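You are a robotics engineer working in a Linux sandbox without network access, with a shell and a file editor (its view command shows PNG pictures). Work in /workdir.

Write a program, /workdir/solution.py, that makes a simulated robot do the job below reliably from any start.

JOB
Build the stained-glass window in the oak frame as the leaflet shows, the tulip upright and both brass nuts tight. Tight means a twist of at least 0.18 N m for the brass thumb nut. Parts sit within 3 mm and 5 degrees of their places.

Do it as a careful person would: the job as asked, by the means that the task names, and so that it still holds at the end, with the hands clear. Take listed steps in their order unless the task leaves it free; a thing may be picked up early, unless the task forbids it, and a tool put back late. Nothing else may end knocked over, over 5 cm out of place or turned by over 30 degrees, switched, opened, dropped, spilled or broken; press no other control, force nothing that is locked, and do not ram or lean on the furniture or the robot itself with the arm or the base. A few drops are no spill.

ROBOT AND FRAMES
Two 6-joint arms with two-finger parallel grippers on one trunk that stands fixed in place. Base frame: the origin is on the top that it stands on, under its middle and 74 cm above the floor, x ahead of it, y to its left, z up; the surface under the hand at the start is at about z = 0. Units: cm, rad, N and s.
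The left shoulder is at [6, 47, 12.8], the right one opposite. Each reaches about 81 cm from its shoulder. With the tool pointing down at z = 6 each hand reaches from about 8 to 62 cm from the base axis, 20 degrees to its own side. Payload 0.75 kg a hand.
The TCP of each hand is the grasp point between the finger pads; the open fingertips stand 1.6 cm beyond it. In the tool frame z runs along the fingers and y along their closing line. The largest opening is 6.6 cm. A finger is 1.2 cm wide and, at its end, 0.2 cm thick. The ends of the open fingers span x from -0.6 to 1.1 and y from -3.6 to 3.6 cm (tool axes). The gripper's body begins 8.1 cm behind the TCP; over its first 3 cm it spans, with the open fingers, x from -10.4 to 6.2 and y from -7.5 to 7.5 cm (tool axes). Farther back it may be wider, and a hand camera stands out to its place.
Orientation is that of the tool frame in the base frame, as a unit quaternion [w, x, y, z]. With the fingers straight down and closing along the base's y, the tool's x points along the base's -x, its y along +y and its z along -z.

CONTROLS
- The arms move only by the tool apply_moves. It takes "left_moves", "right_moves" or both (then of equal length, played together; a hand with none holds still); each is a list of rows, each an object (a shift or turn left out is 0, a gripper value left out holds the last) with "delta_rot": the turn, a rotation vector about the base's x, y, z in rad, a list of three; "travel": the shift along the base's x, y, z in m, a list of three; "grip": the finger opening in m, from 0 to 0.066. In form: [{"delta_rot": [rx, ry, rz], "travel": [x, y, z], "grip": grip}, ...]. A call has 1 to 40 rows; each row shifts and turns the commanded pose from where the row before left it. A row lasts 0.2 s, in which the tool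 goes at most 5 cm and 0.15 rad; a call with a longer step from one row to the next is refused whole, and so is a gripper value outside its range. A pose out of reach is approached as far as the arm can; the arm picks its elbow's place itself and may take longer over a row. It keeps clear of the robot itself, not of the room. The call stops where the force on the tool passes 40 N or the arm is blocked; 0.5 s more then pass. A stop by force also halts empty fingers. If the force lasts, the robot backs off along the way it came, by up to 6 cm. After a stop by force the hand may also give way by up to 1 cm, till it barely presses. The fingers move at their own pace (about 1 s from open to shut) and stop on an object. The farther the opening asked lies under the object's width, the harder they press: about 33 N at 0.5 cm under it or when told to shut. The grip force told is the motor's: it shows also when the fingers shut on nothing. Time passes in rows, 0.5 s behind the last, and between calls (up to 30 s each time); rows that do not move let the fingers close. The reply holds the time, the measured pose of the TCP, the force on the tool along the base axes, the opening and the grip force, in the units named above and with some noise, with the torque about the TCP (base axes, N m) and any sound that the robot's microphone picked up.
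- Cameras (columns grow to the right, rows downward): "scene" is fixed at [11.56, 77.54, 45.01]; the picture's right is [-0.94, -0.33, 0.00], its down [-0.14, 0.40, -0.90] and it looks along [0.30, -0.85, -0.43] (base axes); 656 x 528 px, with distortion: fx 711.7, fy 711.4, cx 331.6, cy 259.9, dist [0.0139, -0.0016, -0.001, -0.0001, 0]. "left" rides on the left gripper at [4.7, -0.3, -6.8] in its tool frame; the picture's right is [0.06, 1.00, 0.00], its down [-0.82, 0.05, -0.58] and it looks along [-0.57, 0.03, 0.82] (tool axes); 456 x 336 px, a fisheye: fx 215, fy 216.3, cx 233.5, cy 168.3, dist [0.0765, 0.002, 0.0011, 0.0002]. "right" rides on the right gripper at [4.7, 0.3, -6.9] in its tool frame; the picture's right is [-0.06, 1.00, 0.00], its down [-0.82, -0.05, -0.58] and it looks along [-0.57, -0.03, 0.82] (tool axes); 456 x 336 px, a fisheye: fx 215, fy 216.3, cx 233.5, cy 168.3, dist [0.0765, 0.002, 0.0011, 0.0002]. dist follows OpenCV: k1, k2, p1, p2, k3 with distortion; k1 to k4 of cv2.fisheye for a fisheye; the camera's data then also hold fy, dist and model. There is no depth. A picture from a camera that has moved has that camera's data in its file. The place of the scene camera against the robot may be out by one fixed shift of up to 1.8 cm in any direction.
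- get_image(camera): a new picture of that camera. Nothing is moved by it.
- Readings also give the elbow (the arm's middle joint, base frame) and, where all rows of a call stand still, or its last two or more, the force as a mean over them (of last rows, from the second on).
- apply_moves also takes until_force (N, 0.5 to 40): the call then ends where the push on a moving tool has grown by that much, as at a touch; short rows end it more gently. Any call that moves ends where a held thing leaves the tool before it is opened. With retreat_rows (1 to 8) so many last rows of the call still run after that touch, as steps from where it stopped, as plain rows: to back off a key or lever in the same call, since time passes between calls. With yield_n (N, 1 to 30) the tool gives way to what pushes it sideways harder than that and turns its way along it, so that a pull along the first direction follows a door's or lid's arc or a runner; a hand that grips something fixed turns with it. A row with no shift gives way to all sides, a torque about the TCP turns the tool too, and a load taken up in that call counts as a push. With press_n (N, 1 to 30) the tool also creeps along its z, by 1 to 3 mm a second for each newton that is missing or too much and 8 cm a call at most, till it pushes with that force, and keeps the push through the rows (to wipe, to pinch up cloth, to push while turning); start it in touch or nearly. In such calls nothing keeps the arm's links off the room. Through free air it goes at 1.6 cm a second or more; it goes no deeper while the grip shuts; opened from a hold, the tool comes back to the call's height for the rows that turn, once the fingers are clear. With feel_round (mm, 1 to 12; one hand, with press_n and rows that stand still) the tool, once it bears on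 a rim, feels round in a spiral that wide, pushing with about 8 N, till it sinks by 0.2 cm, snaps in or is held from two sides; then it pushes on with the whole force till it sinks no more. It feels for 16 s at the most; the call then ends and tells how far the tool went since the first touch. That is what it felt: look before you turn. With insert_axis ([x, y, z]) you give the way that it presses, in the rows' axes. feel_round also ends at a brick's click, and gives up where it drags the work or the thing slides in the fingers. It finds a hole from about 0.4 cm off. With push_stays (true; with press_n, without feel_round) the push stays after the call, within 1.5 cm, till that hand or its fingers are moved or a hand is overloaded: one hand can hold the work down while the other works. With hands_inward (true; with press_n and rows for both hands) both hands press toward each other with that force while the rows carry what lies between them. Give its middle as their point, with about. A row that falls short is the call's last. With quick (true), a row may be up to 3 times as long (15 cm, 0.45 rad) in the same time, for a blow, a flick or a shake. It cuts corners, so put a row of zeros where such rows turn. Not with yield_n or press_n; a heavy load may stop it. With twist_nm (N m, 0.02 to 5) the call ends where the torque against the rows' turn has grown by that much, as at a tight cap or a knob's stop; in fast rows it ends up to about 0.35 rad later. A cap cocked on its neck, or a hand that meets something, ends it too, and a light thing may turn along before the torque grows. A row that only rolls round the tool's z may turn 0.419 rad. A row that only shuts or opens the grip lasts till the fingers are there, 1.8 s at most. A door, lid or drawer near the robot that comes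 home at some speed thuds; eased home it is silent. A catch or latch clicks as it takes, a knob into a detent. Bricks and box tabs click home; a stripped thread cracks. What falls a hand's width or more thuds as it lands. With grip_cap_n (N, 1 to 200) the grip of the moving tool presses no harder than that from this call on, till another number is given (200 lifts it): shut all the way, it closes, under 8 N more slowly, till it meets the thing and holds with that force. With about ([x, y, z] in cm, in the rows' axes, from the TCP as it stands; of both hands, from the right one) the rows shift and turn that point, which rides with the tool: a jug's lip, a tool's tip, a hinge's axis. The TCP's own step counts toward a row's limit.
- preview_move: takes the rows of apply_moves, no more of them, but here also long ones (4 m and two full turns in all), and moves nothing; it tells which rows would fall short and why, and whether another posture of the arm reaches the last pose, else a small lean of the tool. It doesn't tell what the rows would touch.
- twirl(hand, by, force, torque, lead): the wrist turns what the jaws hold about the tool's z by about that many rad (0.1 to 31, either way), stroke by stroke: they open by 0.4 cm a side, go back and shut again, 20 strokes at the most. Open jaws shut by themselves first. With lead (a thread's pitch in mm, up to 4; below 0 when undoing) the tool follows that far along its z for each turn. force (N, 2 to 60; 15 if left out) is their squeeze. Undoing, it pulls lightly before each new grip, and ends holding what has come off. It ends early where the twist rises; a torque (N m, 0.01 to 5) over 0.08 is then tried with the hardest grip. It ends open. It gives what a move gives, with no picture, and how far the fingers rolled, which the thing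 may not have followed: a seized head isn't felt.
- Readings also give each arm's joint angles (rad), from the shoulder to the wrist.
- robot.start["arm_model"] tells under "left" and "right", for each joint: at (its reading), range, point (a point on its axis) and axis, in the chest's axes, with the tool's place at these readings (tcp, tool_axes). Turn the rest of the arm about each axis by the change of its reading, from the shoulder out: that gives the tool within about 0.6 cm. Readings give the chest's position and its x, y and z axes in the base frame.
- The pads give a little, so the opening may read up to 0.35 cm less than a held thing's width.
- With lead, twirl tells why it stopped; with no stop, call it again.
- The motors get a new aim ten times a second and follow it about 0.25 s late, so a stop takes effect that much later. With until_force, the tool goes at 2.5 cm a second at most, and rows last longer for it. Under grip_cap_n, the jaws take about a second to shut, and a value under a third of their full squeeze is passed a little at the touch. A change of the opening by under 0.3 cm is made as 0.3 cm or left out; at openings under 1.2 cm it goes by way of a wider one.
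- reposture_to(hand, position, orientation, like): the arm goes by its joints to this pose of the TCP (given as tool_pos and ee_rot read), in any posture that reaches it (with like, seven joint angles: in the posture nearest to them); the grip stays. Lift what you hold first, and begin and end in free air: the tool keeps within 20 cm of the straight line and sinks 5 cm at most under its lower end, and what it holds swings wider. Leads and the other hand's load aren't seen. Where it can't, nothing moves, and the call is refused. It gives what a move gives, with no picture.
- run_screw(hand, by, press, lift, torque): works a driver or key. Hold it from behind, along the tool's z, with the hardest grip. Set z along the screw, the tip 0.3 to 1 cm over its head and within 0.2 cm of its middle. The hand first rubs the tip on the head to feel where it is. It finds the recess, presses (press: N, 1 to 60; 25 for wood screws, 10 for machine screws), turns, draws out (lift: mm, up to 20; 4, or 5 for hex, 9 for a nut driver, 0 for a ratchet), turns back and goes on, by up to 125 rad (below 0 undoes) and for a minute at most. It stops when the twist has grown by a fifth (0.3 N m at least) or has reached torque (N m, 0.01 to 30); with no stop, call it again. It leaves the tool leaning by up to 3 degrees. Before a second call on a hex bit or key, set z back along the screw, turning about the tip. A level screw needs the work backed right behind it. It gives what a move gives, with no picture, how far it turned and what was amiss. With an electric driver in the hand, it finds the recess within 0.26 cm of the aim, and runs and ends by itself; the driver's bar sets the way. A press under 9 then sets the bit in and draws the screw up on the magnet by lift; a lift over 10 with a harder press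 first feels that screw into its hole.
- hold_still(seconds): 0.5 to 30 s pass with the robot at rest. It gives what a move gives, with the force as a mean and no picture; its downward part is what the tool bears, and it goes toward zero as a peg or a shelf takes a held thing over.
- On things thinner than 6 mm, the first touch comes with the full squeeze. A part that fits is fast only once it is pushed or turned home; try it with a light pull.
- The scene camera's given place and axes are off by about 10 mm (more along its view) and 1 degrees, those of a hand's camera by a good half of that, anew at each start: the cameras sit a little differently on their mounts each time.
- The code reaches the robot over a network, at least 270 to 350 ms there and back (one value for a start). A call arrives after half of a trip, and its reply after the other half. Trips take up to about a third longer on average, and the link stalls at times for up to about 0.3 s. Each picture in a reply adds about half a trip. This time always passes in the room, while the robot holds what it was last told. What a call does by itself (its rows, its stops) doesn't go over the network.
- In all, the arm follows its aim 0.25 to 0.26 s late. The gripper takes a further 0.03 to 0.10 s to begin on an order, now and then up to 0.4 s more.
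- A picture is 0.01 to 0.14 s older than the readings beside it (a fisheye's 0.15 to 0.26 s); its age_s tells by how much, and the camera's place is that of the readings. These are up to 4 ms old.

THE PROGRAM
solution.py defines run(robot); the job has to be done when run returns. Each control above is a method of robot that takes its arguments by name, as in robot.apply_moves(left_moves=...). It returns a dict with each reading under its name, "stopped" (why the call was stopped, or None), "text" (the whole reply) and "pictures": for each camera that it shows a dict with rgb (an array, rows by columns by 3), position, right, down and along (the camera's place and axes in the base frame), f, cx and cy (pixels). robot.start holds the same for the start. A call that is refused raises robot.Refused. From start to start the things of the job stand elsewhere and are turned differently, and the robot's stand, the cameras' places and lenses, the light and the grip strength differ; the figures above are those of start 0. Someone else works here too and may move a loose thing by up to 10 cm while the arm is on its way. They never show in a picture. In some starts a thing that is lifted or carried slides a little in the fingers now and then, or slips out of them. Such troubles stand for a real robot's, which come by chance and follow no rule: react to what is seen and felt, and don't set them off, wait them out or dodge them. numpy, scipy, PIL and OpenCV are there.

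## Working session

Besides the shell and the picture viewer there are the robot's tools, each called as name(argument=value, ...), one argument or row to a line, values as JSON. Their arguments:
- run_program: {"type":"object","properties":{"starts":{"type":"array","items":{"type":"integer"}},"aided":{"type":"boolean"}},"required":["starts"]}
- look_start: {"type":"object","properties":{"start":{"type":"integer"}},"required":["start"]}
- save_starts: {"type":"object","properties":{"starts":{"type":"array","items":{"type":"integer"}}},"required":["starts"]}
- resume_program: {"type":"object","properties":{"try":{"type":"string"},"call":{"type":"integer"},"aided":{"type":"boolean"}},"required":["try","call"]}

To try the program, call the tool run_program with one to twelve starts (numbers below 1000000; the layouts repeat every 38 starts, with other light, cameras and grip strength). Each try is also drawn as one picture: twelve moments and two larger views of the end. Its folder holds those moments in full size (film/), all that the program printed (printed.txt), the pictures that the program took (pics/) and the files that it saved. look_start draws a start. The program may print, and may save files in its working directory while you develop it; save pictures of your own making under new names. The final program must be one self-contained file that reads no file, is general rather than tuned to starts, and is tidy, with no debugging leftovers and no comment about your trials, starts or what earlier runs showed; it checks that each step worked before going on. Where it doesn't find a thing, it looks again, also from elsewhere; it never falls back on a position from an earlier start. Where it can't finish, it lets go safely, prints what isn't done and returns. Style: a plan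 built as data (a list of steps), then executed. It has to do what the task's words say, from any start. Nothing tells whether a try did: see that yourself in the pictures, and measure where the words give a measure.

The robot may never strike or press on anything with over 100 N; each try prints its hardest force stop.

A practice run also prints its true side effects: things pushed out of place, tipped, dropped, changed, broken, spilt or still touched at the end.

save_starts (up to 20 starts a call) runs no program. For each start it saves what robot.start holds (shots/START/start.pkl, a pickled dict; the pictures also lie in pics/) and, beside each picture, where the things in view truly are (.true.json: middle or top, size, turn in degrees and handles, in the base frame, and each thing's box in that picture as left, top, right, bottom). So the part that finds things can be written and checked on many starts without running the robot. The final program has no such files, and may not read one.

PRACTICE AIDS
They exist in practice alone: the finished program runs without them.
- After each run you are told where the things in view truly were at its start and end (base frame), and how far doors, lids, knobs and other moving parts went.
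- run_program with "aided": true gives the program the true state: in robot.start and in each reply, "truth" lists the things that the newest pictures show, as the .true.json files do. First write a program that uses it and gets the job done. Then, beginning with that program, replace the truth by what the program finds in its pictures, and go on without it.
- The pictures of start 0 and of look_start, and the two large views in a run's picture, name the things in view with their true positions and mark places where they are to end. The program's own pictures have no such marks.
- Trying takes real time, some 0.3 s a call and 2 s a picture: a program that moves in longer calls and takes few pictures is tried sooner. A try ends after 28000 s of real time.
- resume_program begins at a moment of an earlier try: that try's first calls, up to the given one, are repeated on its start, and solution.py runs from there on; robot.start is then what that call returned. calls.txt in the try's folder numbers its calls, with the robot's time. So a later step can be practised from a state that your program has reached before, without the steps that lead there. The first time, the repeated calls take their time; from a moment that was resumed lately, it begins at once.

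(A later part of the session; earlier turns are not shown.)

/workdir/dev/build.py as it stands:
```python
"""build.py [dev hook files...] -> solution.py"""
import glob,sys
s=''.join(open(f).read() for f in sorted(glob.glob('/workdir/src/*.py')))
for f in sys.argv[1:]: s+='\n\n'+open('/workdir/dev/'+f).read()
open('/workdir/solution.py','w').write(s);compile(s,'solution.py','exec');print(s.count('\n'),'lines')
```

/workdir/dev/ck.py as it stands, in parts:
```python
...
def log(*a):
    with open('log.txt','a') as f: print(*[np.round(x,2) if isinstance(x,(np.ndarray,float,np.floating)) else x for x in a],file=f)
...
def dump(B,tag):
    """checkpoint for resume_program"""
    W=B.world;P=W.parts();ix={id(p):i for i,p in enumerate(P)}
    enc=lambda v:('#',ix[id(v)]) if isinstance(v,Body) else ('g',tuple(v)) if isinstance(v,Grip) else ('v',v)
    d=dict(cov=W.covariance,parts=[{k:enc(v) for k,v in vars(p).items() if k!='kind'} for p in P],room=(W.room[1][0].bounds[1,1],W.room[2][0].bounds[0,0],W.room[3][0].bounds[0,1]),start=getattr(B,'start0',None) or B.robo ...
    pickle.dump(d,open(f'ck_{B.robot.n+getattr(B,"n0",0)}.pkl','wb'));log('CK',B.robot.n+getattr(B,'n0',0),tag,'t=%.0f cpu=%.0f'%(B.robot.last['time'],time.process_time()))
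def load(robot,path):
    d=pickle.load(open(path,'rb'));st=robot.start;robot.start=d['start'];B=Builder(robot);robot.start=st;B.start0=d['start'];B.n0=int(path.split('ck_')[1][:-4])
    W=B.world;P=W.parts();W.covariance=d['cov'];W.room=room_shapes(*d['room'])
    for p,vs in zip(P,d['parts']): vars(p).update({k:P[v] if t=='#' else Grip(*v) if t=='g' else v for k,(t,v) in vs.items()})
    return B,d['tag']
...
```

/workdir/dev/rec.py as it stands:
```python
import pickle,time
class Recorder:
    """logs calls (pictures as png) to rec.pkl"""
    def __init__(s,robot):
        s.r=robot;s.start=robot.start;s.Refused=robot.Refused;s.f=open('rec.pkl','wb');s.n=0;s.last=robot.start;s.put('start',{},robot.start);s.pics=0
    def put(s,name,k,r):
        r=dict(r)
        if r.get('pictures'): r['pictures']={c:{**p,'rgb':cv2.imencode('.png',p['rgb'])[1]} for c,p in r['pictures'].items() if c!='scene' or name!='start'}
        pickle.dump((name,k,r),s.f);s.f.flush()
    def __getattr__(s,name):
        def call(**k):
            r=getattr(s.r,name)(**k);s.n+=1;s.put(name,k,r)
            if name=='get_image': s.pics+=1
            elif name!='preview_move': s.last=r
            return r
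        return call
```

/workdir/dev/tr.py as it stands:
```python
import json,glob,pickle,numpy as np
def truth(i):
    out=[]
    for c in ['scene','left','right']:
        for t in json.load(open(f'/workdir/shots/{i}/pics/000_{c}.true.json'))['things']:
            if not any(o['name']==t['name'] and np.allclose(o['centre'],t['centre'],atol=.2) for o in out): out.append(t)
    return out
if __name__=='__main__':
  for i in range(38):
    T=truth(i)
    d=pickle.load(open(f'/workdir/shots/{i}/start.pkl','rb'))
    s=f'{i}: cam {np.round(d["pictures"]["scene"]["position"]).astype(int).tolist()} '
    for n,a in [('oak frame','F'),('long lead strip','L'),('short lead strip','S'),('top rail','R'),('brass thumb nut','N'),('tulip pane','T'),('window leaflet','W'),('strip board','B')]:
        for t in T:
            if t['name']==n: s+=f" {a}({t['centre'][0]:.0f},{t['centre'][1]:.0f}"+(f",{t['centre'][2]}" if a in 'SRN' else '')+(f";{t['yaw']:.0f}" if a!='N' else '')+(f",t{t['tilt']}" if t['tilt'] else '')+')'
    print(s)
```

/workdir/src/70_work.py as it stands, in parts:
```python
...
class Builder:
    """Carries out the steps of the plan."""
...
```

View /workdir/start0/pics/000_scene.png

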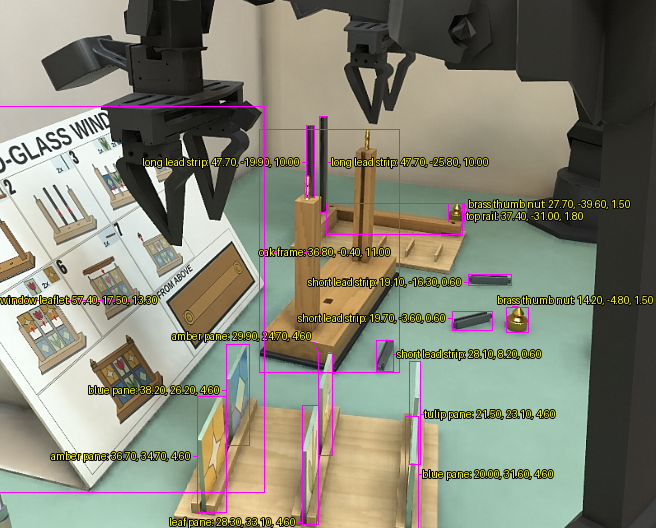

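```bash
cd /workdir/dev && python3 tr.py; python3 -c "
import json
for t in json.load(open('/workdir/shots/0/pics/000_scene.true.json'))['things']: print(t)
"
```

```text
0: cam [12, 78, 45]  F(37,-0;-92) L(48,-20;-90) L(48,-26;-90) S(28,8,0.6;92) S(19,-16,0.6;-165) S(20,-4,0.6;44) R(37,-31,1.8;0) N(28,-40,1.5) N(14,-5,1.5) T(22,23;-79) W(57,18;-88)
1: cam [-42, 85, 67]  F(34,-1;-90) L(44,-22;-90) L(44,-28;-90) S(43,-15,0.6;125) S(24,5,0.6;8) S(19,-16,0.6;64) R(25,-37,1.6;-92,t4) N(53,-28,1.5) N(12,-27,1.5) T(15,27;-108) B(34,-27;-90)
2: cam [10, 90, 47]  F(37,1;121) L(42,-19;-83) L(42,-24;-83) S(15,-8,0.6;-133) S(16,7,0.6;-119) S(34,-19,1.4;-124) R(47,-31,1.0;-85) N(39,-40,1.5) N(14,-30,1.5) T(21,21;-89) B(32,-25;-83)
3: cam [-34, 69, 44]  F(24,-5;-98) L(45,-26;-90) L(45,-32;-90) S(9,-13,0.6;178) S(40,-35,1.4;-90) S(13,-19,0.6;-130) R(35,-44,1.0;-6) N(23,-37,2.3) N(50,-18,1.5) T(25,15;-91)
4: cam [-13, 112, 66]  F(33,-3;89) L(38,-29;-93) L(38,-35;-93) S(47,-11,0.6;-53) S(34,-33,1.4;118) S(18,-24,0.5;178,t90) R(24,-48,1.4;52,t3) N(19,-15,1.5) N(46,-0,1.5) T(24,17;-81)
5: cam [-41, 61, 50]  F(37,-3;-94) L(47,-28;-95) L(47,-34;-95) S(19,4,0.6;8) S(27,-33,1.4;141) S(50,-1,0.6;125) R(34,-42,1.4;-13,t24) N(27,-13,1.5) N(47,-13,1.5) T(12,25;-109) B(37,-32;-95)
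6: cam [13, 78, 54]  F(28,-3;19) L(42,-22;-92) L(42,-28;-92) S(53,-8,0.6;-91) S(22,-15,0.6;-155) S(36,-27,1.4;-6) R(30,-42,1.0;-169) N(60,-17,1.5) N(61,-3,1.5) T(18,22;-96) B(32,-27;-92)
7: cam [-50, 135, 82]  F(26,-1;-10) L(45,-23;-89) L(45,-29;-89) S(51,-14,0.6;-127) S(44,-14,0.6;-58) S(25,-13,0.6;-88) R(41,-38,1.5;26,t7) N(15,-14,1.5) N(48,-8,1.5) T(21,23;-97)
8: cam [6, -1, 107]  F(29,1;59) L(43,-20;-94) L(42,-26;-94) S(48,-2,0.6;69) S(49,-25,0.6;-116) S(18,-20,0.6;61) R(29,-37,1.4;149,t5) N(57,0,1.5) N(12,-13,1.5) T(22,23;-93) B(32,-24;-94)
9: cam [16, 77, 41]  F(43,-17;-11) L(41,-31;-92) L(41,-37;-92) S(48,-40,0.6;84) S(50,-34,0.6;-22) S(22,-5,0.6;79) R(18,-24,1.0;-97) N(18,-48,1.5) N(32,-42,2.3) T(14,10;-86)
10: cam [-50, 89, 63]  F(32,-7;-89) L(42,-26;-91) L(42,-32;-91) S(18,-4,0.6;-16) S(21,5,0.6;104) S(15,-16,0.6;5) R(29,-42,1.0;178) N(43,0,1.5) N(24,-27,2.3) T(22,25;-117) B(32,-31;-91)
11: cam [-8, 114, 60]  F(34,0;175) L(49,-24;-88) L(49,-30;-88) S(37,-31,1.4;-15) S(16,-21,0.6;149) S(32,-44,0.6;152) R(39,-35,1.8;2) N(4,-19,1.5) N(32,-12,1.5) T(18,22;-108) B(39,-29;-88)
12: cam [-65, 92, 57]  F(20,-5;10) L(45,-40;-116) L(42,-45;-116) S(40,-35,1.4;-102) S(46,-11,0.6;-119) R(28,-53,1.4;-168,t4) N(42,-2,1.5) N(1,-24,1.5) T(24,9;-87)
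13: cam [-22, 106, 71]  F(34,-6;-174) L(50,-27;-99) L(50,-33;-99) S(19,7,0.6;27) S(18,-21,0.6;46) S(38,-17,0.6;172) R(33,-40,1.4;-28,t24) N(37,6,1.5) N(44,-17,1.5) T(23,22;-75)
14: cam [-72, 125, 77]  F(14,-20;-137) L(44,-42;-90) L(44,-48;-90) S(54,-29,0.6;-76) S(30,-59,0.6;134) S(43,-57,0.6;167) R(49,-37,1.0;-3) N(38,-22,1.5) N(32,-53,2.3) T(25,5;-109)
15: cam [-7, 74, 50]  F(39,-2;-96) L(38,-27;-100) L(37,-33;-100) S(21,-13,0.6;-171) S(52,-10,0.6;-153) S(14,-11,0.6;-90) R(11,-19,1.3;3,t20) N(20,1,1.5) N(48,-22,1.5) T(17,28;-118)
16: cam [-15, 68, 55]  F(39,-7;-179) L(41,-26;-90) L(41,-32;-90) S(33,-36,1.4;105) S(13,-32,0.6;50) S(14,-9,0.6;86) R(18,-20,1.0;-177) N(30,-43,1.5) N(45,-15,1.5) T(16,11;-96)
17: cam [-31, 142, 59]  F(35,-3;-93) L(49,-30;-105) L(47,-36;-105) S(26,-11,0.6;-93) S(25,-30,1.4;148,t18) S(19,7,0.6;-24) R(34,-46,1.4;56,t3) N(44,-10,1.5) N(13,-21,1.5) T(20,25;-91) W(55,16;-93)
18: cam [-29, 55, 49]  F(29,6;-163) L(40,-25;-84) L(40,-31;-84) S(30,-23,1.3;-92,t16) S(25,-14,0.6;118) S(14,-25,0.6;129) R(32,-45,1.4;-68,t3) N(44,-15,1.5) N(58,-27,1.5) T(19,22;-75) B(30,-31;-84)
19: cam [-4, 12, 108]  F(43,-13;15) L(38,-26;-91) L(38,-32;-91) S(17,-18,0.6;-155) S(10,-11,0.6;-101) S(13,-28,0.6;66) R(34,-44,1.0;171) N(47,3,1.5) N(44,-25,1.5) T(17,12;-82)
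20: cam [7, 88, 38]  F(35,-3;-91) L(48,-24;-79) L(50,-30;-79) S(22,-16,0.6;24) S(20,-25,0.6;-100) S(46,-13,0.6;113) R(30,-43,1.4;-12,t24) N(56,-9,1.5) N(25,7,1.5) T(24,23;-97) B(39,-32;-79)
21: cam [11, 89, 34]  F(19,-9;178) L(55,-24;-89) L(55,-30;-89) S(31,-25,1.1;51,t14) S(16,2,0.6;69) S(44,-12,0.6;69) R(50,-39,1.0;179) N(38,-32,2.3) N(36,-5,1.5) T(26,23;-114) B(45,-30;-89)
22: cam [8, 83, 44]  F(32,2;-173) L(48,-26;-94) L(48,-32;-94) S(25,-12,0.6;-20) S(50,-17,0.6;-171) S(17,-25,0.6;63) R(38,-44,1.4;-139,t4) N(54,-2,1.5) N(32,-13,1.5) T(22,14;-84)
23: cam [-72, 121, 79]  F(36,-1;-89) L(43,-24;-91) L(43,-30;-91) S(25,-14,0.6;-32) S(45,-6,0.6;-133) S(36,-42,0.6;78) R(33,-35,1.8;-1) N(18,-9,1.5) N(20,-3,1.5) T(29,20;-70) B(33,-29;-91)
24: cam [-35, 60, 43]  F(34,1;143) L(44,-22;-90) L(44,-28;-90) S(25,-21,1.4;-54) S(53,-14,0.6;-161) S(17,-26,0.6;70) R(44,-39,1.0;174) N(40,-33,2.3) N(29,-32,2.3) T(15,24;-103) B(34,-27;-90)
25: cam [18, 91, 46]  F(51,-4;-174) L(45,-24;-89) L(45,-29;-89) S(32,-34,1.4;109) S(27,-2,0.6;-101) S(51,-20,0.6;-94) R(19,-13,1.0;-7) N(49,8,1.5) N(6,-21,1.5) T(23,21;-83) B(35,-29;-89)
26: cam [-6, 84, 42]  F(37,0;-82) L(49,-24;-80) L(50,-30;-80) S(24,-3,0.6;-105) S(14,-6,0.6;-71) S(26,-30,0.5;-79,t90) R(37,-43,1.4;170,t24) N(52,-2,1.5) N(54,-7,1.5) T(30,21;-63)
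27: cam [-11, 117, 60]  F(34,0;-166) L(44,-20;-87) L(44,-26;-87) S(14,2,0.6;-138) S(25,-27,1.4;45) S(33,-13,0.6;-151) R(44,-39,1.0;-170) N(7,-14,1.5) N(54,-4,1.5) T(28,21;-102)
28: cam [-46, 94, 56]  F(26,-4;-83) L(39,-28;-70) L(41,-33;-70) S(17,-39,0.6;-33) S(39,-2,0.6;50) S(32,-26,0.5;30,t90) R(41,-38,1.8;14) N(12,-9,1.5) N(42,-8,1.5) T(19,16;-60) B(32,-36;-70)
29: cam [12, 110, 61]  F(20,-4;-118) L(41,-25;-90) L(41,-31;-90) S(47,-37,0.6;-114) S(28,-30,1.4;-161) S(30,-45,0.6;65) R(31,-36,1.8;0) N(38,-15,1.5) N(-0,-26,1.5) T(14,19;-84) W(51,16;-105)
30: cam [10, 81, 44]  F(33,1;82) L(38,-23;-92) L(38,-29;-92) S(52,-16,0.6;-8) S(35,-42,0.6;114) S(18,-7,0.6;-43) R(46,-32,1.0;109) N(45,12,1.5) N(16,-22,2.3) T(19,21;-71) B(28,-28;-92)
31: cam [-38, 68, 38]  F(24,-6;177) L(43,-21;-87) L(44,-27;-87) S(51,-29,0.6;-45) S(44,3,0.6;22) S(28,-30,1.4;-154) R(36,-38,1.4;-11,t24) N(14,-22,1.5) N(45,-3,1.5) T(13,14;-80) B(33,-27;-87)
32: cam [-26, 67, 51]  F(41,-12;-179) L(39,-26;-94) L(38,-32;-94) S(17,-2,0.6;-157) S(12,-18,0.6;-31) S(10,-30,0.6;162) R(38,-42,1.5;-29,t6) N(2,-14,1.5) N(46,-28,1.5) T(15,14;-88)
33: cam [16, 96, 40]  F(29,-4;-157) L(39,-22;-90) L(39,-28;-90) S(30,-18,0.6;2) S(45,-24,0.6;100) S(32,-39,0.6;-79) R(31,-32,1.8;180) N(48,-12,1.5) N(48,-34,1.5) T(12,16;-68) B(28,-27;-90)
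34: cam [0, 82, 45]  F(35,-2;-92) L(44,-21;-90) L(44,-27;-90) S(53,-6,0.6;-125) S(25,-3,0.6;-178) S(34,-38,0.6;-162) R(29,-28,1.8;-174) N(35,-22,2.3) N(44,-5,1.5) T(25,28;-117) B(34,-26;-90)
35: cam [12, 91, 37]  F(31,-2;3) L(44,-22;-90) L(44,-28;-90) S(51,-23,0.6;-177) S(18,-29,0.6;-103) S(41,-40,0.6;-1) R(30,-26,1.8;82) N(56,-12,1.5) N(48,-37,1.5) T(27,15;-61)
36: cam [13, 72, 44]  F(24,-4;-17) L(47,-27;-85) L(47,-33;-85) S(21,-20,0.6;60) S(37,-40,1.4;103) S(28,-38,1.4;-105) R(54,-38,1.5;-174,t4) N(35,-49,1.5) N(47,-15,1.5) T(22,18;-108)
37: cam [-11, 75, 43]  F(13,0;-80) L(42,-25;-67) L(44,-30;-67) S(28,-43,1.4;31) S(45,-18,0.6;-179) S(23,-27,0.8;134,t6) R(37,-12,1.0;-178) N(23,-19,1.5) N(26,-39,2.3) T(26,20;-110)
{'name': 'oak frame', 'centre': [36.8, -0.4, 11.0], 'size': [27.0, 9.6, 21.9], 'yaw': -92.0, 'tilt': 0, 'foot_top_z': [0.0, 21.9], 'box': [259, 129, 399, 372]}
{'name': 'long lead strip', 'centre': [47.7, -19.9, 10.0], 'size': [1.2, 0.9, 18.4], 'yaw': -90.0, 'tilt': 0, 'foot_top_z': [0.8, 19.3], 'box': [306, 125, 314, 197]}
{'name': 'long lead strip', 'centre': [47.7, -25.8, 10.0], 'size': [1.2, 0.9, 18.4], 'yaw': -90.0, 'tilt': 0, 'foot_top_z': [0.8, 19.3], 'box': [319, 116, 327, 212]}
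{'name': 'short lead strip', 'centre': [28.1, 8.2, 0.6], 'size': [6.0, 0.9, 1.2], 'yaw': 92.0, 'tilt': 0, 'foot_top_z': [0.0, 1.2], 'box': [376, 340, 393, 371]}
{'name': 'short lead strip', 'centre': [19.1, -16.3, 0.6], 'size': [6.0, 0.9, 1.2], 'yaw': -165.0, 'tilt': 0, 'foot_top_z': [0.0, 1.2], 'box': [468, 274, 511, 285]}
{'name': 'short lead strip', 'centre': [19.7, -3.6, 0.6], 'size': [6.0, 0.9, 1.2], 'yaw': 44.0, 'tilt': 0, 'foot_top_z': [0.0, 1.2], 'box': [452, 311, 492, 330]}
{'name': 'blue pane', 'centre': [38.2, 26.2, 4.6], 'size': [6.0, 0.4, 7.6], 'yaw': -79.0, 'tilt': 0, 'foot_top_z': [0.8, 8.4], 'box': [226, 344, 249, 445]}
{'name': 'leaf pane', 'centre': [28.3, 33.1, 4.6], 'size': [6.0, 0.4, 7.6], 'yaw': -79.0, 'tilt': 0, 'foot_top_z': [0.8, 8.4], 'box': [302, 405, 318, 524]}
{'name': 'blue pane', 'centre': [20.0, 31.6, 4.6], 'size': [6.0, 0.4, 7.6], 'yaw': -79.0, 'tilt': 0, 'foot_top_z': [0.8, 8.4], 'box': [405, 416, 418, 529]}
{'name': 'amber pane', 'centre': [29.9, 24.7, 4.6], 'size': [6.0, 0.4, 7.6], 'yaw': -79.0, 'tilt': 0, 'foot_top_z': [0.8, 8.4], 'box': [318, 353, 332, 455]}
{'name': 'tulip pane', 'centre': [21.5, 23.1, 4.6], 'size': [6.0, 0.4, 7.6], 'yaw': -79.0, 'tilt': 0, 'foot_top_z': [0.8, 8.4], 'box': [409, 361, 420, 464]}
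{'name': 'amber pane', 'centre': [36.7, 34.7, 4.6], 'size': [6.0, 0.4, 7.6], 'yaw': -79.0, 'tilt': 0, 'foot_top_z': [0.8, 8.4], 'box': [197, 396, 226, 512]}
{'name': 'top rail', 'centre': [37.4, -31.0, 1.8], 'size': [23.6, 2.4, 1.9], 'yaw': 0.0, 'tilt': 0, 'foot_top_z': [0.8, 2.7], 'box': [326, 203, 462, 234]}
{'name': 'brass thumb nut', 'centre': [27.7, -39.6, 1.5], 'size': [2.6, 2.6, 3.0], 'yaw': 78.0, 'tilt': 0, 'foot_top_z': [0.0, 3.0], 'box': [448, 203, 464, 221]}
{'name': 'brass thumb nut', 'centre': [14.2, -4.8, 1.5], 'size': [2.6, 2.6, 3.0], 'yaw': 6.0, 'tilt': 0, 'foot_top_z': [0.0, 3.0], 'box': [506, 307, 528, 332]}
{'name': 'window leaflet', 'centre': [57.4, 17.5, 13.3], 'size': [42.0, 19.3, 26.5], 'yaw': -88.0, 'tilt': 0, 'foot_top_z': [0.0, 26.5], 'box': [-5, 106, 264, 492]}
```

```bash
cd /workdir && ls runs | tr '\n' ' ' && cat > dev/h_s.py <<'E'
def run(robot):
    robot=Recorder(robot);B=Builder(robot)
    try: B.survey.run(robot.start)
    except Trouble as e: print(e)
    dump(B,0);import resource;log('rss',resource.getrusage(0).ru_maxrss//1024)
E
python3 dev/build.py rec.py ck.py h_s.py; free -m
```

```text
002_start1 004_start0 005_start0 006_start0 006_start38 007_start0 007_start1 007_start10 007_start11 007_start13 007_start2 007_start3 007_start4 007_start5 007_start6 007_start7 007_start8 008_start0 008_start10 008_start13 008_start20 008_start27 008_start38 009_start0 009_start114 009_start38 009_start76 010_start39 010_start43 010_start47 010_start50 010_start52 010_start58 010_start59 010_start63 010_start66 010_start69 011_start0 011_start2 011_start3 011_start8 012_start0 013_start3 014_start0 014_start10 014_start17 014_start2 014_start29 014_start30 015_start0 016_start0 1930 lines
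               total        used        free      shared  buff/cache   available
Mem:            3984         361        3468          13         379        3623
Swap:              0           0           0
```

run_program(
  starts=[4,6,7,11,13,15,16,18,19,22],
  aided=true,
)

```text
start 4: the program ran to its end; ended at 89 s after 26 calls; force stops 0; side effects: none; picture: runs/017_start4/film.png
truly, at the start (base frame, cm): oak frame middle [33.2, -3.3, 11.0], turned 89.0 degrees; long lead strip middle [38.2, -28.7, 10.0], turned -93.0 degrees; long lead strip middle [37.9, -34.6, 10.0], turned -93.0 degrees; short lead strip middle [46.6, -11.1, 0.6], turned -53.0 degrees; short lead strip middle [33.7, -32.7, 1.4], turned 118.0 degrees; short lead strip middle [18.3, -23.9, 0.5], turned 178.0 degrees; blue pane middle [40.7, 19.9, 4.6], turned -81.0 degrees; leaf pane middle [30.9, 27.0, 4.6], turned -81.0 degrees; blue pane middle [22.5, 25.7, 4.6], turned -81.0 degrees; amber pane middle [32.3, 18.5, 4.6], turned -81.0 degrees; tulip pane middle [23.9, 17.2, 4.6], turned -81.0 degrees; amber pane middle [39.3, 28.4, 4.6], turned -81.0 degrees; top rail middle [24.5, -47.9, 1.4], turned 52.0 degrees; brass thumb nut middle [19.4, -15.4, 1.5], turned -87.0 degrees; brass thumb nut middle [45.7, -0.2, 1.5], turned -47.0 degrees; pane rack middle [31.6, 22.8, 1.0], turned -81.0 degrees
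truly, at the end (base frame, cm): oak frame middle [33.2, -3.3, 11.0], turned 89.0 degrees; long lead strip middle [38.2, -28.7, 10.0], turned -93.0 degrees; long lead strip middle [37.9, -34.6, 10.0], turned -93.0 degrees; short lead strip middle [46.6, -11.1, 0.6], turned -53.0 degrees; short lead strip middle [33.7, -32.7, 1.4], turned 118.0 degrees; short lead strip middle [18.3, -23.9, 0.5], turned 178.0 degrees; blue pane middle [40.7, 19.9, 4.6], turned -81.0 degrees; leaf pane middle [30.9, 27.0, 4.6], turned -81.0 degrees; blue pane middle [22.5, 25.7, 4.6], turned -81.0 degrees; amber pane middle [32.3, 18.5, 4.6], turned -81.0 degrees; tulip pane middle [23.9, 17.2, 4.6], turned -81.0 degrees; amber pane middle [39.3, 28.4, 4.6], turned -81.0 degrees; top rail middle [24.5, -47.9, 1.4], turned 52.0 degrees; brass thumb nut middle [19.4, -15.4, 1.5], turned -87.0 degrees; brass thumb nut middle [45.7, -0.2, 1.5], turned -47.0 degrees; strip board middle [27.7, -33.4, 1.9], turned -93.0 degrees

start 6: the program ran to its end; ended at 97 s after 26 calls; force stops 0; side effects: none; picture: runs/017_start6/film.png
truly, at the start (base frame, cm): oak frame middle [27.7, -3.0, 11.0], turned 19.0 degrees; long lead strip middle [42.5, -22.2, 10.0], turned -92.0 degrees; long lead strip middle [42.3, -28.1, 10.0], turned -92.0 degrees; short lead strip middle [53.4, -8.3, 0.6], turned -91.0 degrees; short lead strip middle [22.3, -15.1, 0.6], turned -155.0 degrees; short lead strip middle [36.1, -26.9, 1.4], turned -6.0 degrees; blue pane middle [34.9, 20.4, 4.6], turned -96.0 degrees; leaf pane middle [27.3, 29.8, 4.6], turned -96.0 degrees; blue pane middle [18.8, 30.7, 4.6], turned -96.0 degrees; amber pane middle [26.4, 21.3, 4.6], turned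 -96.0 degrees; tulip pane middle [17.9, 22.1, 4.6], turned -96.0 degrees; amber pane middle [35.7, 28.9, 4.6], turned -96.0 degrees; top rail middle [30.1, -42.2, 1.0], turned -169.0 degrees; brass thumb nut middle [59.9, -17.3, 1.5], turned 20.0 degrees; brass thumb nut middle [60.6, -2.9, 1.5], turned 144.0 degrees; strip board middle [32.1, -27.0, 1.9], turned -92.0 degrees
truly, at the end (base frame, cm): oak frame middle [27.7, -3.0, 11.0], turned 19.0 degrees; long lead strip middle [42.5, -22.2, 10.0], turned -92.0 degrees; long lead strip middle [42.3, -28.1, 10.0], turned -92.0 degrees; short lead strip middle [53.4, -8.3, 0.6], turned -91.0 degrees; short lead strip middle [22.3, -15.1, 0.6], turned -155.0 degrees; short lead strip middle [36.1, -26.9, 1.4], turned -6.0 degrees; blue pane middle [34.9, 20.4, 4.6], turned -96.0 degrees; leaf pane middle [27.3, 29.8, 4.6], turned -96.0 degrees; blue pane middle [18.8, 30.7, 4.6], turned -96.0 degrees; amber pane middle [26.4, 21.3, 4.6], turned -96.0 degrees; tulip pane middle [17.9, 22.1, 4.6], turned -96.0 degrees; amber pane middle [35.7, 28.9, 4.6], turned -96.0 degrees; top rail middle [30.1, -42.2, 1.0], turned -169.0 degrees; brass thumb nut middle [59.9, -17.3, 1.5], turned 20.0 degrees; strip board middle [32.1, -27.0, 1.9], turned -92.0 degrees; burr shaft middle [41.5, 52.5, 7.5], turned -90.0 degrees

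start 7: the program ran to its end; ended at 88 s after 26 calls; force stops 0; side effects: none; picture: runs/017_start7/film.png
truly, at the start (base frame, cm): oak frame middle [25.8, -0.9, 11.0], turned -10.0 degrees; long lead strip middle [45.0, -22.8, 10.0], turned -89.0 degrees; long lead strip middle [45.0, -28.7, 10.0], turned -89.0 degrees; short lead strip middle [51.0, -13.6, 0.6], turned -127.0 degrees; short lead strip middle [43.6, -14.5, 0.6], turned -58.0 degrees; short lead strip middle [24.7, -12.9, 0.6], turned -88.0 degrees; blue pane middle [38.0, 20.7, 4.6], turned -97.0 degrees; leaf pane middle [30.6, 30.3, 4.6], turned -97.0 degrees; blue pane middle [22.2, 31.4, 4.6], turned -97.0 degrees; amber pane middle [29.5, 21.8, 4.6], turned -97.0 degrees; tulip pane middle [21.1, 22.8, 4.6], turned -97.0 degrees; amber pane middle [39.0, 29.3, 4.6], turned -97.0 degrees; top rail middle [41.4, -38.0, 1.5], turned 26.0 degrees; brass thumb nut middle [14.6, -14.5, 1.5], turned 16.0 degrees; brass thumb nut middle [48.5, -7.6, 1.5], turned -159.0 degrees; pane rack middle [30.1, 26.0, 1.0], turned -97.0 degrees
truly, at the end (base frame, cm): oak frame middle [25.8, -0.9, 11.0], turned -10.0 degrees; long lead strip middle [45.0, -22.8, 10.0], turned -89.0 degrees; long lead strip middle [45.0, -28.7, 10.0], turned -89.0 degrees; short lead strip middle [51.0, -13.6, 0.6], turned -127.0 degrees; short lead strip middle [43.6, -14.5, 0.6], turned -58.0 degrees; short lead strip middle [24.7, -12.9, 0.6], turned -88.0 degrees; blue pane middle [38.0, 20.7, 4.6], turned -97.0 degrees; leaf pane middle [30.6, 30.3, 4.6], turned -97.0 degrees; blue pane middle [22.2, 31.4, 4.6], turned -97.0 degrees; amber pane middle [29.5, 21.8, 4.6], turned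 -97.0 degrees; tulip pane middle [21.1, 22.8, 4.6], turned -97.0 degrees; amber pane middle [39.0, 29.3, 4.6], turned -97.0 degrees; top rail middle [41.4, -38.0, 1.5], turned 26.0 degrees; brass thumb nut middle [14.6, -14.5, 1.5], turned 16.0 degrees; brass thumb nut middle [48.5, -7.6, 1.5], turned -159.0 degrees; strip board middle [34.8, -28.1, 1.9], turned -89.0 degrees

start 11: the program ran to its end; ended at 93 s after 26 calls; force stops 0; side effects: none; picture: runs/017_start11/film.png
truly, at the start (base frame, cm): oak frame middle [33.5, 0.2, 11.0], turned 175.0 degrees; long lead strip middle [48.7, -23.9, 10.0], turned -88.0 degrees; long lead strip middle [48.8, -29.8, 10.0], turned -88.0 degrees; short lead strip middle [37.4, -30.9, 1.4], turned -15.0 degrees; short lead strip middle [15.9, -21.1, 0.6], turned 149.0 degrees; short lead strip middle [32.1, -44.5, 0.6], turned 152.0 degrees; blue pane middle [34.0, 17.2, 4.6], turned -108.0 degrees; leaf pane middle [28.5, 28.0, 4.6], turned -108.0 degrees; blue pane middle [20.5, 30.6, 4.6], turned -108.0 degrees; amber pane middle [25.9, 19.8, 4.6], turned -108.0 degrees; tulip pane middle [17.8, 22.4, 4.6], turned -108.0 degrees; amber pane middle [36.6, 25.3, 4.6], turned -108.0 degrees; top rail middle [38.8, -35.4, 1.8], turned 2.0 degrees; brass thumb nut middle [3.7, -18.9, 1.5], turned -142.0 degrees; brass thumb nut middle [31.9, -12.1, 1.5], turned 36.0 degrees; strip board middle [38.6, -29.4, 1.9], turned -88.0 degrees
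truly, at the end (base frame, cm): oak frame middle [33.5, 0.2, 11.0], turned 175.0 degrees; long lead strip middle [48.7, -23.9, 10.0], turned -88.0 degrees; long lead strip middle [48.8, -29.8, 10.0], turned -88.0 degrees; short lead strip middle [37.4, -30.9, 1.4], turned -15.0 degrees; short lead strip middle [15.9, -21.1, 0.6], turned 149.0 degrees; short lead strip middle [32.1, -44.5, 0.6], turned 152.0 degrees; blue pane middle [34.0, 17.2, 4.6], turned -108.0 degrees; leaf pane middle [28.5, 28.0, 4.6], turned -108.0 degrees; blue pane middle [20.5, 30.6, 4.6], turned -108.0 degrees; amber pane middle [25.9, 19.8, 4.6], turned -108.0 degrees; tulip pane middle [17.8, 22.4, 4.6], turned -108.0 degrees; amber pane middle [36.6, 25.3, 4.6], turned -108.0 degrees; top rail middle [38.8, -35.4, 1.8], turned 2.0 degrees; brass thumb nut middle [3.7, -18.9, 1.5], turned -142.0 degrees; brass thumb nut middle [31.9, -12.1, 1.5], turned 36.0 degrees; strip board middle [38.6, -29.4, 1.9], turned -88.0 degrees

start 13: the program ran to its end; ended at 91 s after 26 calls; force stops 0; side effects: none; picture: runs/017_start13/film.png
truly, at the start (base frame, cm): oak frame middle [34.0, -5.6, 11.0], turned -174.0 degrees; long lead strip middle [50.5, -26.9, 10.0], turned -99.0 degrees; long lead strip middle [49.7, -32.7, 10.0], turned -99.0 degrees; short lead strip middle [18.9, 6.9, 0.6], turned 27.0 degrees; short lead strip middle [18.2, -21.3, 0.6], turned 46.0 degrees; short lead strip middle [37.5, -17.1, 0.6], turned 172.0 degrees; blue pane middle [39.3, 26.1, 4.6], turned -75.0 degrees; leaf pane middle [28.8, 32.1, 4.6], turned -75.0 degrees; blue pane middle [20.6, 29.9, 4.6], turned -75.0 degrees; amber pane middle [31.1, 23.8, 4.6], turned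 -75.0 degrees; tulip pane middle [22.9, 21.6, 4.6], turned -75.0 degrees; amber pane middle [37.0, 34.4, 4.6], turned -75.0 degrees; top rail middle [32.9, -40.3, 1.4], turned -28.0 degrees; brass thumb nut middle [37.1, 5.5, 1.5], turned -95.0 degrees; brass thumb nut middle [44.3, -16.9, 1.5], turned -69.0 degrees; pane rack middle [30.0, 28.0, 1.0], turned -75.0 degrees
truly, at the end (base frame, cm): oak frame middle [34.0, -5.6, 11.0], turned -174.0 degrees; long lead strip middle [50.5, -26.9, 10.0], turned -99.0 degrees; long lead strip middle [49.7, -32.7, 10.0], turned -99.0 degrees; short lead strip middle [18.9, 6.9, 0.6], turned 27.0 degrees; short lead strip middle [18.2, -21.3, 0.6], turned 46.0 degrees; short lead strip middle [37.5, -17.1, 0.6], turned 172.0 degrees; blue pane middle [39.3, 26.1, 4.6], turned -75.0 degrees; leaf pane middle [28.8, 32.1, 4.6], turned -75.0 degrees; blue pane middle [20.6, 29.9, 4.6], turned -75.0 degrees; amber pane middle [31.1, 23.8, 4.6], turned -75.0 degrees; tulip pane middle [22.9, 21.6, 4.6], turned -75.0 degrees; amber pane middle [37.0, 34.4, 4.6], turned -75.0 degrees; top rail middle [32.9, -40.3, 1.4], turned -28.0 degrees; brass thumb nut middle [37.1, 5.5, 1.5], turned -95.0 degrees; brass thumb nut middle [44.3, -16.9, 1.5], turned -69.0 degrees; strip board middle [39.6, -30.5, 1.9], turned -99.0 degrees

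start 15: the program ran to its end; ended at 86 s after 25 calls; force stops 0; side effects: none; picture: runs/017_start15/film.png
truly, at the start (base frame, cm): oak frame middle [38.7, -1.9, 11.0], turned -96.0 degrees; long lead strip middle [38.1, -26.9, 10.0], turned -100.0 degrees; long lead strip middle [37.2, -32.7, 10.0], turned -100.0 degrees; short lead strip middle [21.4, -13.2, 0.6], turned -171.0 degrees; short lead strip middle [51.9, -9.9, 0.6], turned -153.0 degrees; short lead strip middle [13.6, -11.1, 0.6], turned -90.0 degrees; blue pane middle [31.9, 20.6, 4.6], turned -118.0 degrees; leaf pane middle [28.4, 32.1, 4.6], turned -118.0 degrees; blue pane middle [20.9, 36.1, 4.6], turned -118.0 degrees; amber pane middle [24.4, 24.5, 4.6], turned -118.0 degrees; tulip pane middle [16.9, 28.5, 4.6], turned -118.0 degrees; amber pane middle [36.0, 28.2, 4.6], turned -118.0 degrees; top rail middle [10.6, -19.2, 1.3], turned 3.0 degrees; brass thumb nut middle [20.0, 1.3, 1.5], turned 161.0 degrees; brass thumb nut middle [48.3, -21.8, 1.5], turned 136.0 degrees; pane rack middle [26.4, 28.3, 1.0], turned -118.0 degrees
truly, at the end (base frame, cm): oak frame middle [38.7, -1.9, 11.0], turned -96.0 degrees; long lead strip middle [38.1, -26.9, 10.0], turned -100.0 degrees; long lead strip middle [37.2, -32.7, 10.0], turned -100.0 degrees; short lead strip middle [21.4, -13.2, 0.6], turned -171.0 degrees; short lead strip middle [51.9, -9.9, 0.6], turned -153.0 degrees; short lead strip middle [13.6, -11.1, 0.6], turned -90.0 degrees; blue pane middle [31.9, 20.6, 4.6], turned -118.0 degrees; leaf pane middle [28.4, 32.1, 4.6], turned -118.0 degrees; blue pane middle [20.9, 36.1, 4.6], turned -118.0 degrees; amber pane middle [24.4, 24.5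, 4.6], turned -118.0 degrees; tulip pane middle [16.9, 28.5, 4.6], turned -118.0 degrees; amber pane middle [36.0, 28.2, 4.6], turned -118.0 degrees; top rail middle [10.6, -19.2, 1.3], turned 3.0 degrees; brass thumb nut middle [20.0, 1.3, 1.5], turned 161.0 degrees; brass thumb nut middle [48.3, -21.8, 1.5], turned 136.0 degrees; strip board middle [27.2, -30.3, 1.9], turned -100.0 degrees

start 16: the program ran to its end; ended at 87 s after 27 calls; force stops 0; side effects: none; picture: runs/017_start16/film.png
truly, at the start (base frame, cm): oak frame middle [38.6, -6.9, 11.0], turned -179.0 degrees; long lead strip middle [40.6, -26.1, 10.0], turned -90.0 degrees; long lead strip middle [40.6, -32.0, 10.0], turned -90.0 degrees; short lead strip middle [33.0, -36.1, 1.4], turned 105.0 degrees; short lead strip middle [12.9, -31.8, 0.6], turned 50.0 degrees; short lead strip middle [14.0, -9.4, 0.6], turned 86.0 degrees; blue pane middle [32.7, 9.3, 4.6], turned -96.0 degrees; leaf pane middle [25.2, 18.8, 4.6], turned -96.0 degrees; blue pane middle [16.7, 19.7, 4.6], turned -96.0 degrees; amber pane middle [24.2, 10.2, 4.6], turned -96.0 degrees; tulip pane middle [15.8, 11.2, 4.6], turned -96.0 degrees; amber pane middle [33.6, 17.8, 4.6], turned -96.0 degrees; top rail middle [17.7, -19.7, 1.0], turned -177.0 degrees; brass thumb nut middle [29.7, -43.4, 1.5], turned 157.0 degrees; brass thumb nut middle [44.9, -15.4, 1.5], turned -111.0 degrees; pane rack middle [24.7, 14.5, 1.0], turned -96.0 degrees
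truly, at the end (base frame, cm): oak frame middle [38.6, -6.9, 11.0], turned -179.0 degrees; long lead strip middle [40.6, -26.1, 10.0], turned -90.0 degrees; long lead strip middle [40.6, -32.0, 10.0], turned -90.0 degrees; short lead strip middle [33.0, -36.1, 1.4], turned 105.0 degrees; short lead strip middle [12.9, -31.8, 0.6], turned 50.0 degrees; short lead strip middle [14.0, -9.4, 0.6], turned 86.0 degrees; blue pane middle [32.7, 9.3, 4.6], turned -96.0 degrees; leaf pane middle [25.2, 18.8, 4.6], turned -96.0 degrees; blue pane middle [16.7, 19.7, 4.6], turned -96.0 degrees; amber pane middle [24.2, 10.2, 4.6], turned -96.0 degrees; tulip pane middle [15.8, 11.2, 4.6], turned -96.0 degrees; amber pane middle [33.6, 17.8, 4.6], turned -96.0 degrees; top rail middle [17.7, -19.7, 1.0], turned -177.0 degrees; brass thumb nut middle [29.7, -43.4, 1.5], turned 157.0 degrees; brass thumb nut middle [44.9, -15.4, 1.5], turned -111.0 degrees; strip board middle [30.3, -31.2, 1.9], turned -90.0 degrees

start 18: the program ran to its end; ended at 88 s after 26 calls; force stops 0; side effects: none; picture: runs/017_start18/film.png
truly, at the start (base frame, cm): oak frame middle [29.2, 6.2, 11.0], turned -163.0 degrees; long lead strip middle [39.7, -25.1, 10.0], turned -84.0 degrees; long lead strip middle [40.3, -31.0, 10.0], turned -84.0 degrees; short lead strip middle [29.8, -22.7, 1.3], turned -92.0 degrees; short lead strip middle [25.3, -14.0, 0.6], turned 118.0 degrees; short lead strip middle [14.3, -25.2, 0.6], turned 129.0 degrees; blue pane middle [35.7, 26.2, 4.6], turned -75.0 degrees; leaf pane middle [25.3, 32.4, 4.6], turned -75.0 degrees; blue pane middle [17.1, 30.3, 4.6], turned -75.0 degrees; amber pane middle [27.5, 24.1, 4.6], turned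 -75.0 degrees; tulip pane middle [19.3, 22.0, 4.6], turned -75.0 degrees; amber pane middle [33.6, 34.6, 4.6], turned -75.0 degrees; top rail middle [31.6, -45.1, 1.4], turned -68.0 degrees; brass thumb nut middle [44.1, -15.3, 1.5], turned -105.0 degrees; brass thumb nut middle [57.8, -27.1, 1.5], turned -66.0 degrees; strip board middle [30.0, -31.3, 1.9], turned -84.0 degrees
truly, at the end (base frame, cm): oak frame middle [29.2, 6.2, 11.0], turned -163.0 degrees; long lead strip middle [39.7, -25.1, 10.0], turned -84.0 degrees; long lead strip middle [40.3, -31.0, 10.0], turned -84.0 degrees; short lead strip middle [29.8, -22.7, 1.3], turned -92.0 degrees; short lead strip middle [25.3, -14.0, 0.6], turned 118.0 degrees; short lead strip middle [14.3, -25.2, 0.6], turned 129.0 degrees; blue pane middle [35.7, 26.2, 4.6], turned -75.0 degrees; leaf pane middle [25.3, 32.4, 4.6], turned -75.0 degrees; blue pane middle [17.1, 30.3, 4.6], turned -75.0 degrees; amber pane middle [27.5, 24.1, 4.6], turned -75.0 degrees; tulip pane middle [19.3, 22.0, 4.6], turned -75.0 degrees; amber pane middle [33.6, 34.6, 4.6], turned -75.0 degrees; top rail middle [31.6, -45.1, 1.4], turned -68.0 degrees; brass thumb nut middle [44.1, -15.3, 1.5], turned -105.0 degrees; brass thumb nut middle [57.8, -27.1, 1.5], turned -66.0 degrees; strip board middle [30.0, -31.3, 1.9], turned -84.0 degrees

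start 19: the program ran to its end; ended at 92 s after 27 calls; force stops 0; side effects: none; picture: runs/017_start19/film.png
truly, at the start (base frame, cm): oak frame middle [42.8, -12.6, 11.0], turned 15.0 degrees; long lead strip middle [38.4, -26.4, 10.0], turned -91.0 degrees; long lead strip middle [38.3, -32.3, 10.0], turned -91.0 degrees; short lead strip middle [16.7, -18.1, 0.6], turned -155.0 degrees; short lead strip middle [9.8, -10.8, 0.6], turned -101.0 degrees; short lead strip middle [13.4, -27.9, 0.6], turned 66.0 degrees; blue pane middle [33.5, 14.5, 4.6], turned -82.0 degrees; leaf pane middle [23.9, 21.8, 4.6], turned -82.0 degrees; blue pane middle [15.5, 20.6, 4.6], turned -82.0 degrees; amber pane middle [25.1, 13.3, 4.6], turned -82.0 degrees; tulip pane middle [16.7, 12.1, 4.6], turned -82.0 degrees; amber pane middle [32.3, 23.0, 4.6], turned -82.0 degrees; top rail middle [34.5, -44.1, 1.0], turned 171.0 degrees; brass thumb nut middle [47.3, 2.8, 1.5], turned -71.0 degrees; brass thumb nut middle [43.9, -25.3, 1.5], turned 65.0 degrees; pane rack middle [24.5, 17.5, 1.0], turned -82.0 degrees
truly, at the end (base frame, cm): oak frame middle [42.8, -12.6, 11.0], turned 15.0 degrees; long lead strip middle [38.4, -26.4, 10.0], turned -91.0 degrees; long lead strip middle [38.3, -32.3, 10.0], turned -91.0 degrees; short lead strip middle [16.7, -18.1, 0.6], turned -155.0 degrees; short lead strip middle [9.8, -10.8, 0.6], turned -101.0 degrees; short lead strip middle [13.4, -27.9, 0.6], turned 66.0 degrees; blue pane middle [33.5, 14.5, 4.6], turned -82.0 degrees; leaf pane middle [23.9, 21.8, 4.6], turned -82.0 degrees; blue pane middle [15.5, 20.6, 4.6], turned -82.0 degrees; amber pane middle [25.1, 13.3, 4.6], turned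 -82.0 degrees; tulip pane middle [16.7, 12.1, 4.6], turned -82.0 degrees; amber pane middle [32.3, 23.0, 4.6], turned -82.0 degrees; top rail middle [34.5, -44.1, 1.0], turned 171.0 degrees; brass thumb nut middle [47.3, 2.8, 1.5], turned -71.0 degrees; brass thumb nut middle [43.9, -25.3, 1.5], turned 65.0 degrees; strip board middle [28.1, -31.4, 1.9], turned -91.0 degrees

start 22: the program ran to its end; ended at 89 s after 26 calls; force stops 0; side effects: none; picture: runs/017_start22/film.png
truly, at the start (base frame, cm): oak frame middle [32.0, 1.6, 11.0], turned -173.0 degrees; long lead strip middle [48.4, -25.8, 10.0], turned -94.0 degrees; long lead strip middle [47.9, -31.7, 10.0], turned -94.0 degrees; short lead strip middle [25.4, -12.3, 0.6], turned -20.0 degrees; short lead strip middle [49.6, -16.6, 0.6], turned -171.0 degrees; short lead strip middle [16.9, -25.3, 0.6], turned 63.0 degrees; blue pane middle [39.3, 16.2, 4.6], turned -84.0 degrees; leaf pane middle [30.0, 23.8, 4.6], turned -84.0 degrees; blue pane middle [21.5, 22.9, 4.6], turned -84.0 degrees; amber pane middle [30.9, 15.2, 4.6], turned -84.0 degrees; tulip pane middle [22.5, 14.3, 4.6], turned -84.0 degrees; amber pane middle [38.4, 24.7, 4.6], turned -84.0 degrees; top rail middle [37.9, -43.8, 1.4], turned -139.0 degrees; brass thumb nut middle [54.0, -1.7, 1.5], turned -139.0 degrees; brass thumb nut middle [32.5, -12.9, 1.5], turned -56.0 degrees; pane rack middle [30.4, 19.5, 1.0], turned -84.0 degrees
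truly, at the end (base frame, cm): oak frame middle [32.0, 1.6, 11.0], turned -173.0 degrees; long lead strip middle [48.4, -25.8, 10.0], turned -94.0 degrees; long lead strip middle [47.9, -31.7, 10.0], turned -94.0 degrees; short lead strip middle [25.4, -12.3, 0.6], turned -20.0 degrees; short lead strip middle [49.6, -16.6, 0.6], turned -171.0 degrees; short lead strip middle [16.9, -25.3, 0.6], turned 63.0 degrees; blue pane middle [39.3, 16.2, 4.6], turned -84.0 degrees; leaf pane middle [30.0, 23.8, 4.6], turned -84.0 degrees; blue pane middle [21.5, 22.9, 4.6], turned -84.0 degrees; amber pane middle [30.9, 15.2, 4.6], turned -84.0 degrees; tulip pane middle [22.5, 14.3, 4.6], turned -84.0 degrees; amber pane middle [38.4, 24.7, 4.6], turned -84.0 degrees; top rail middle [37.9, -43.8, 1.4], turned -139.0 degrees; brass thumb nut middle [54.0, -1.7, 1.5], turned -139.0 degrees; brass thumb nut middle [32.5, -12.9, 1.5], turned -56.0 degrees; strip board middle [37.8, -30.3, 1.9], turned -94.0 degrees
```

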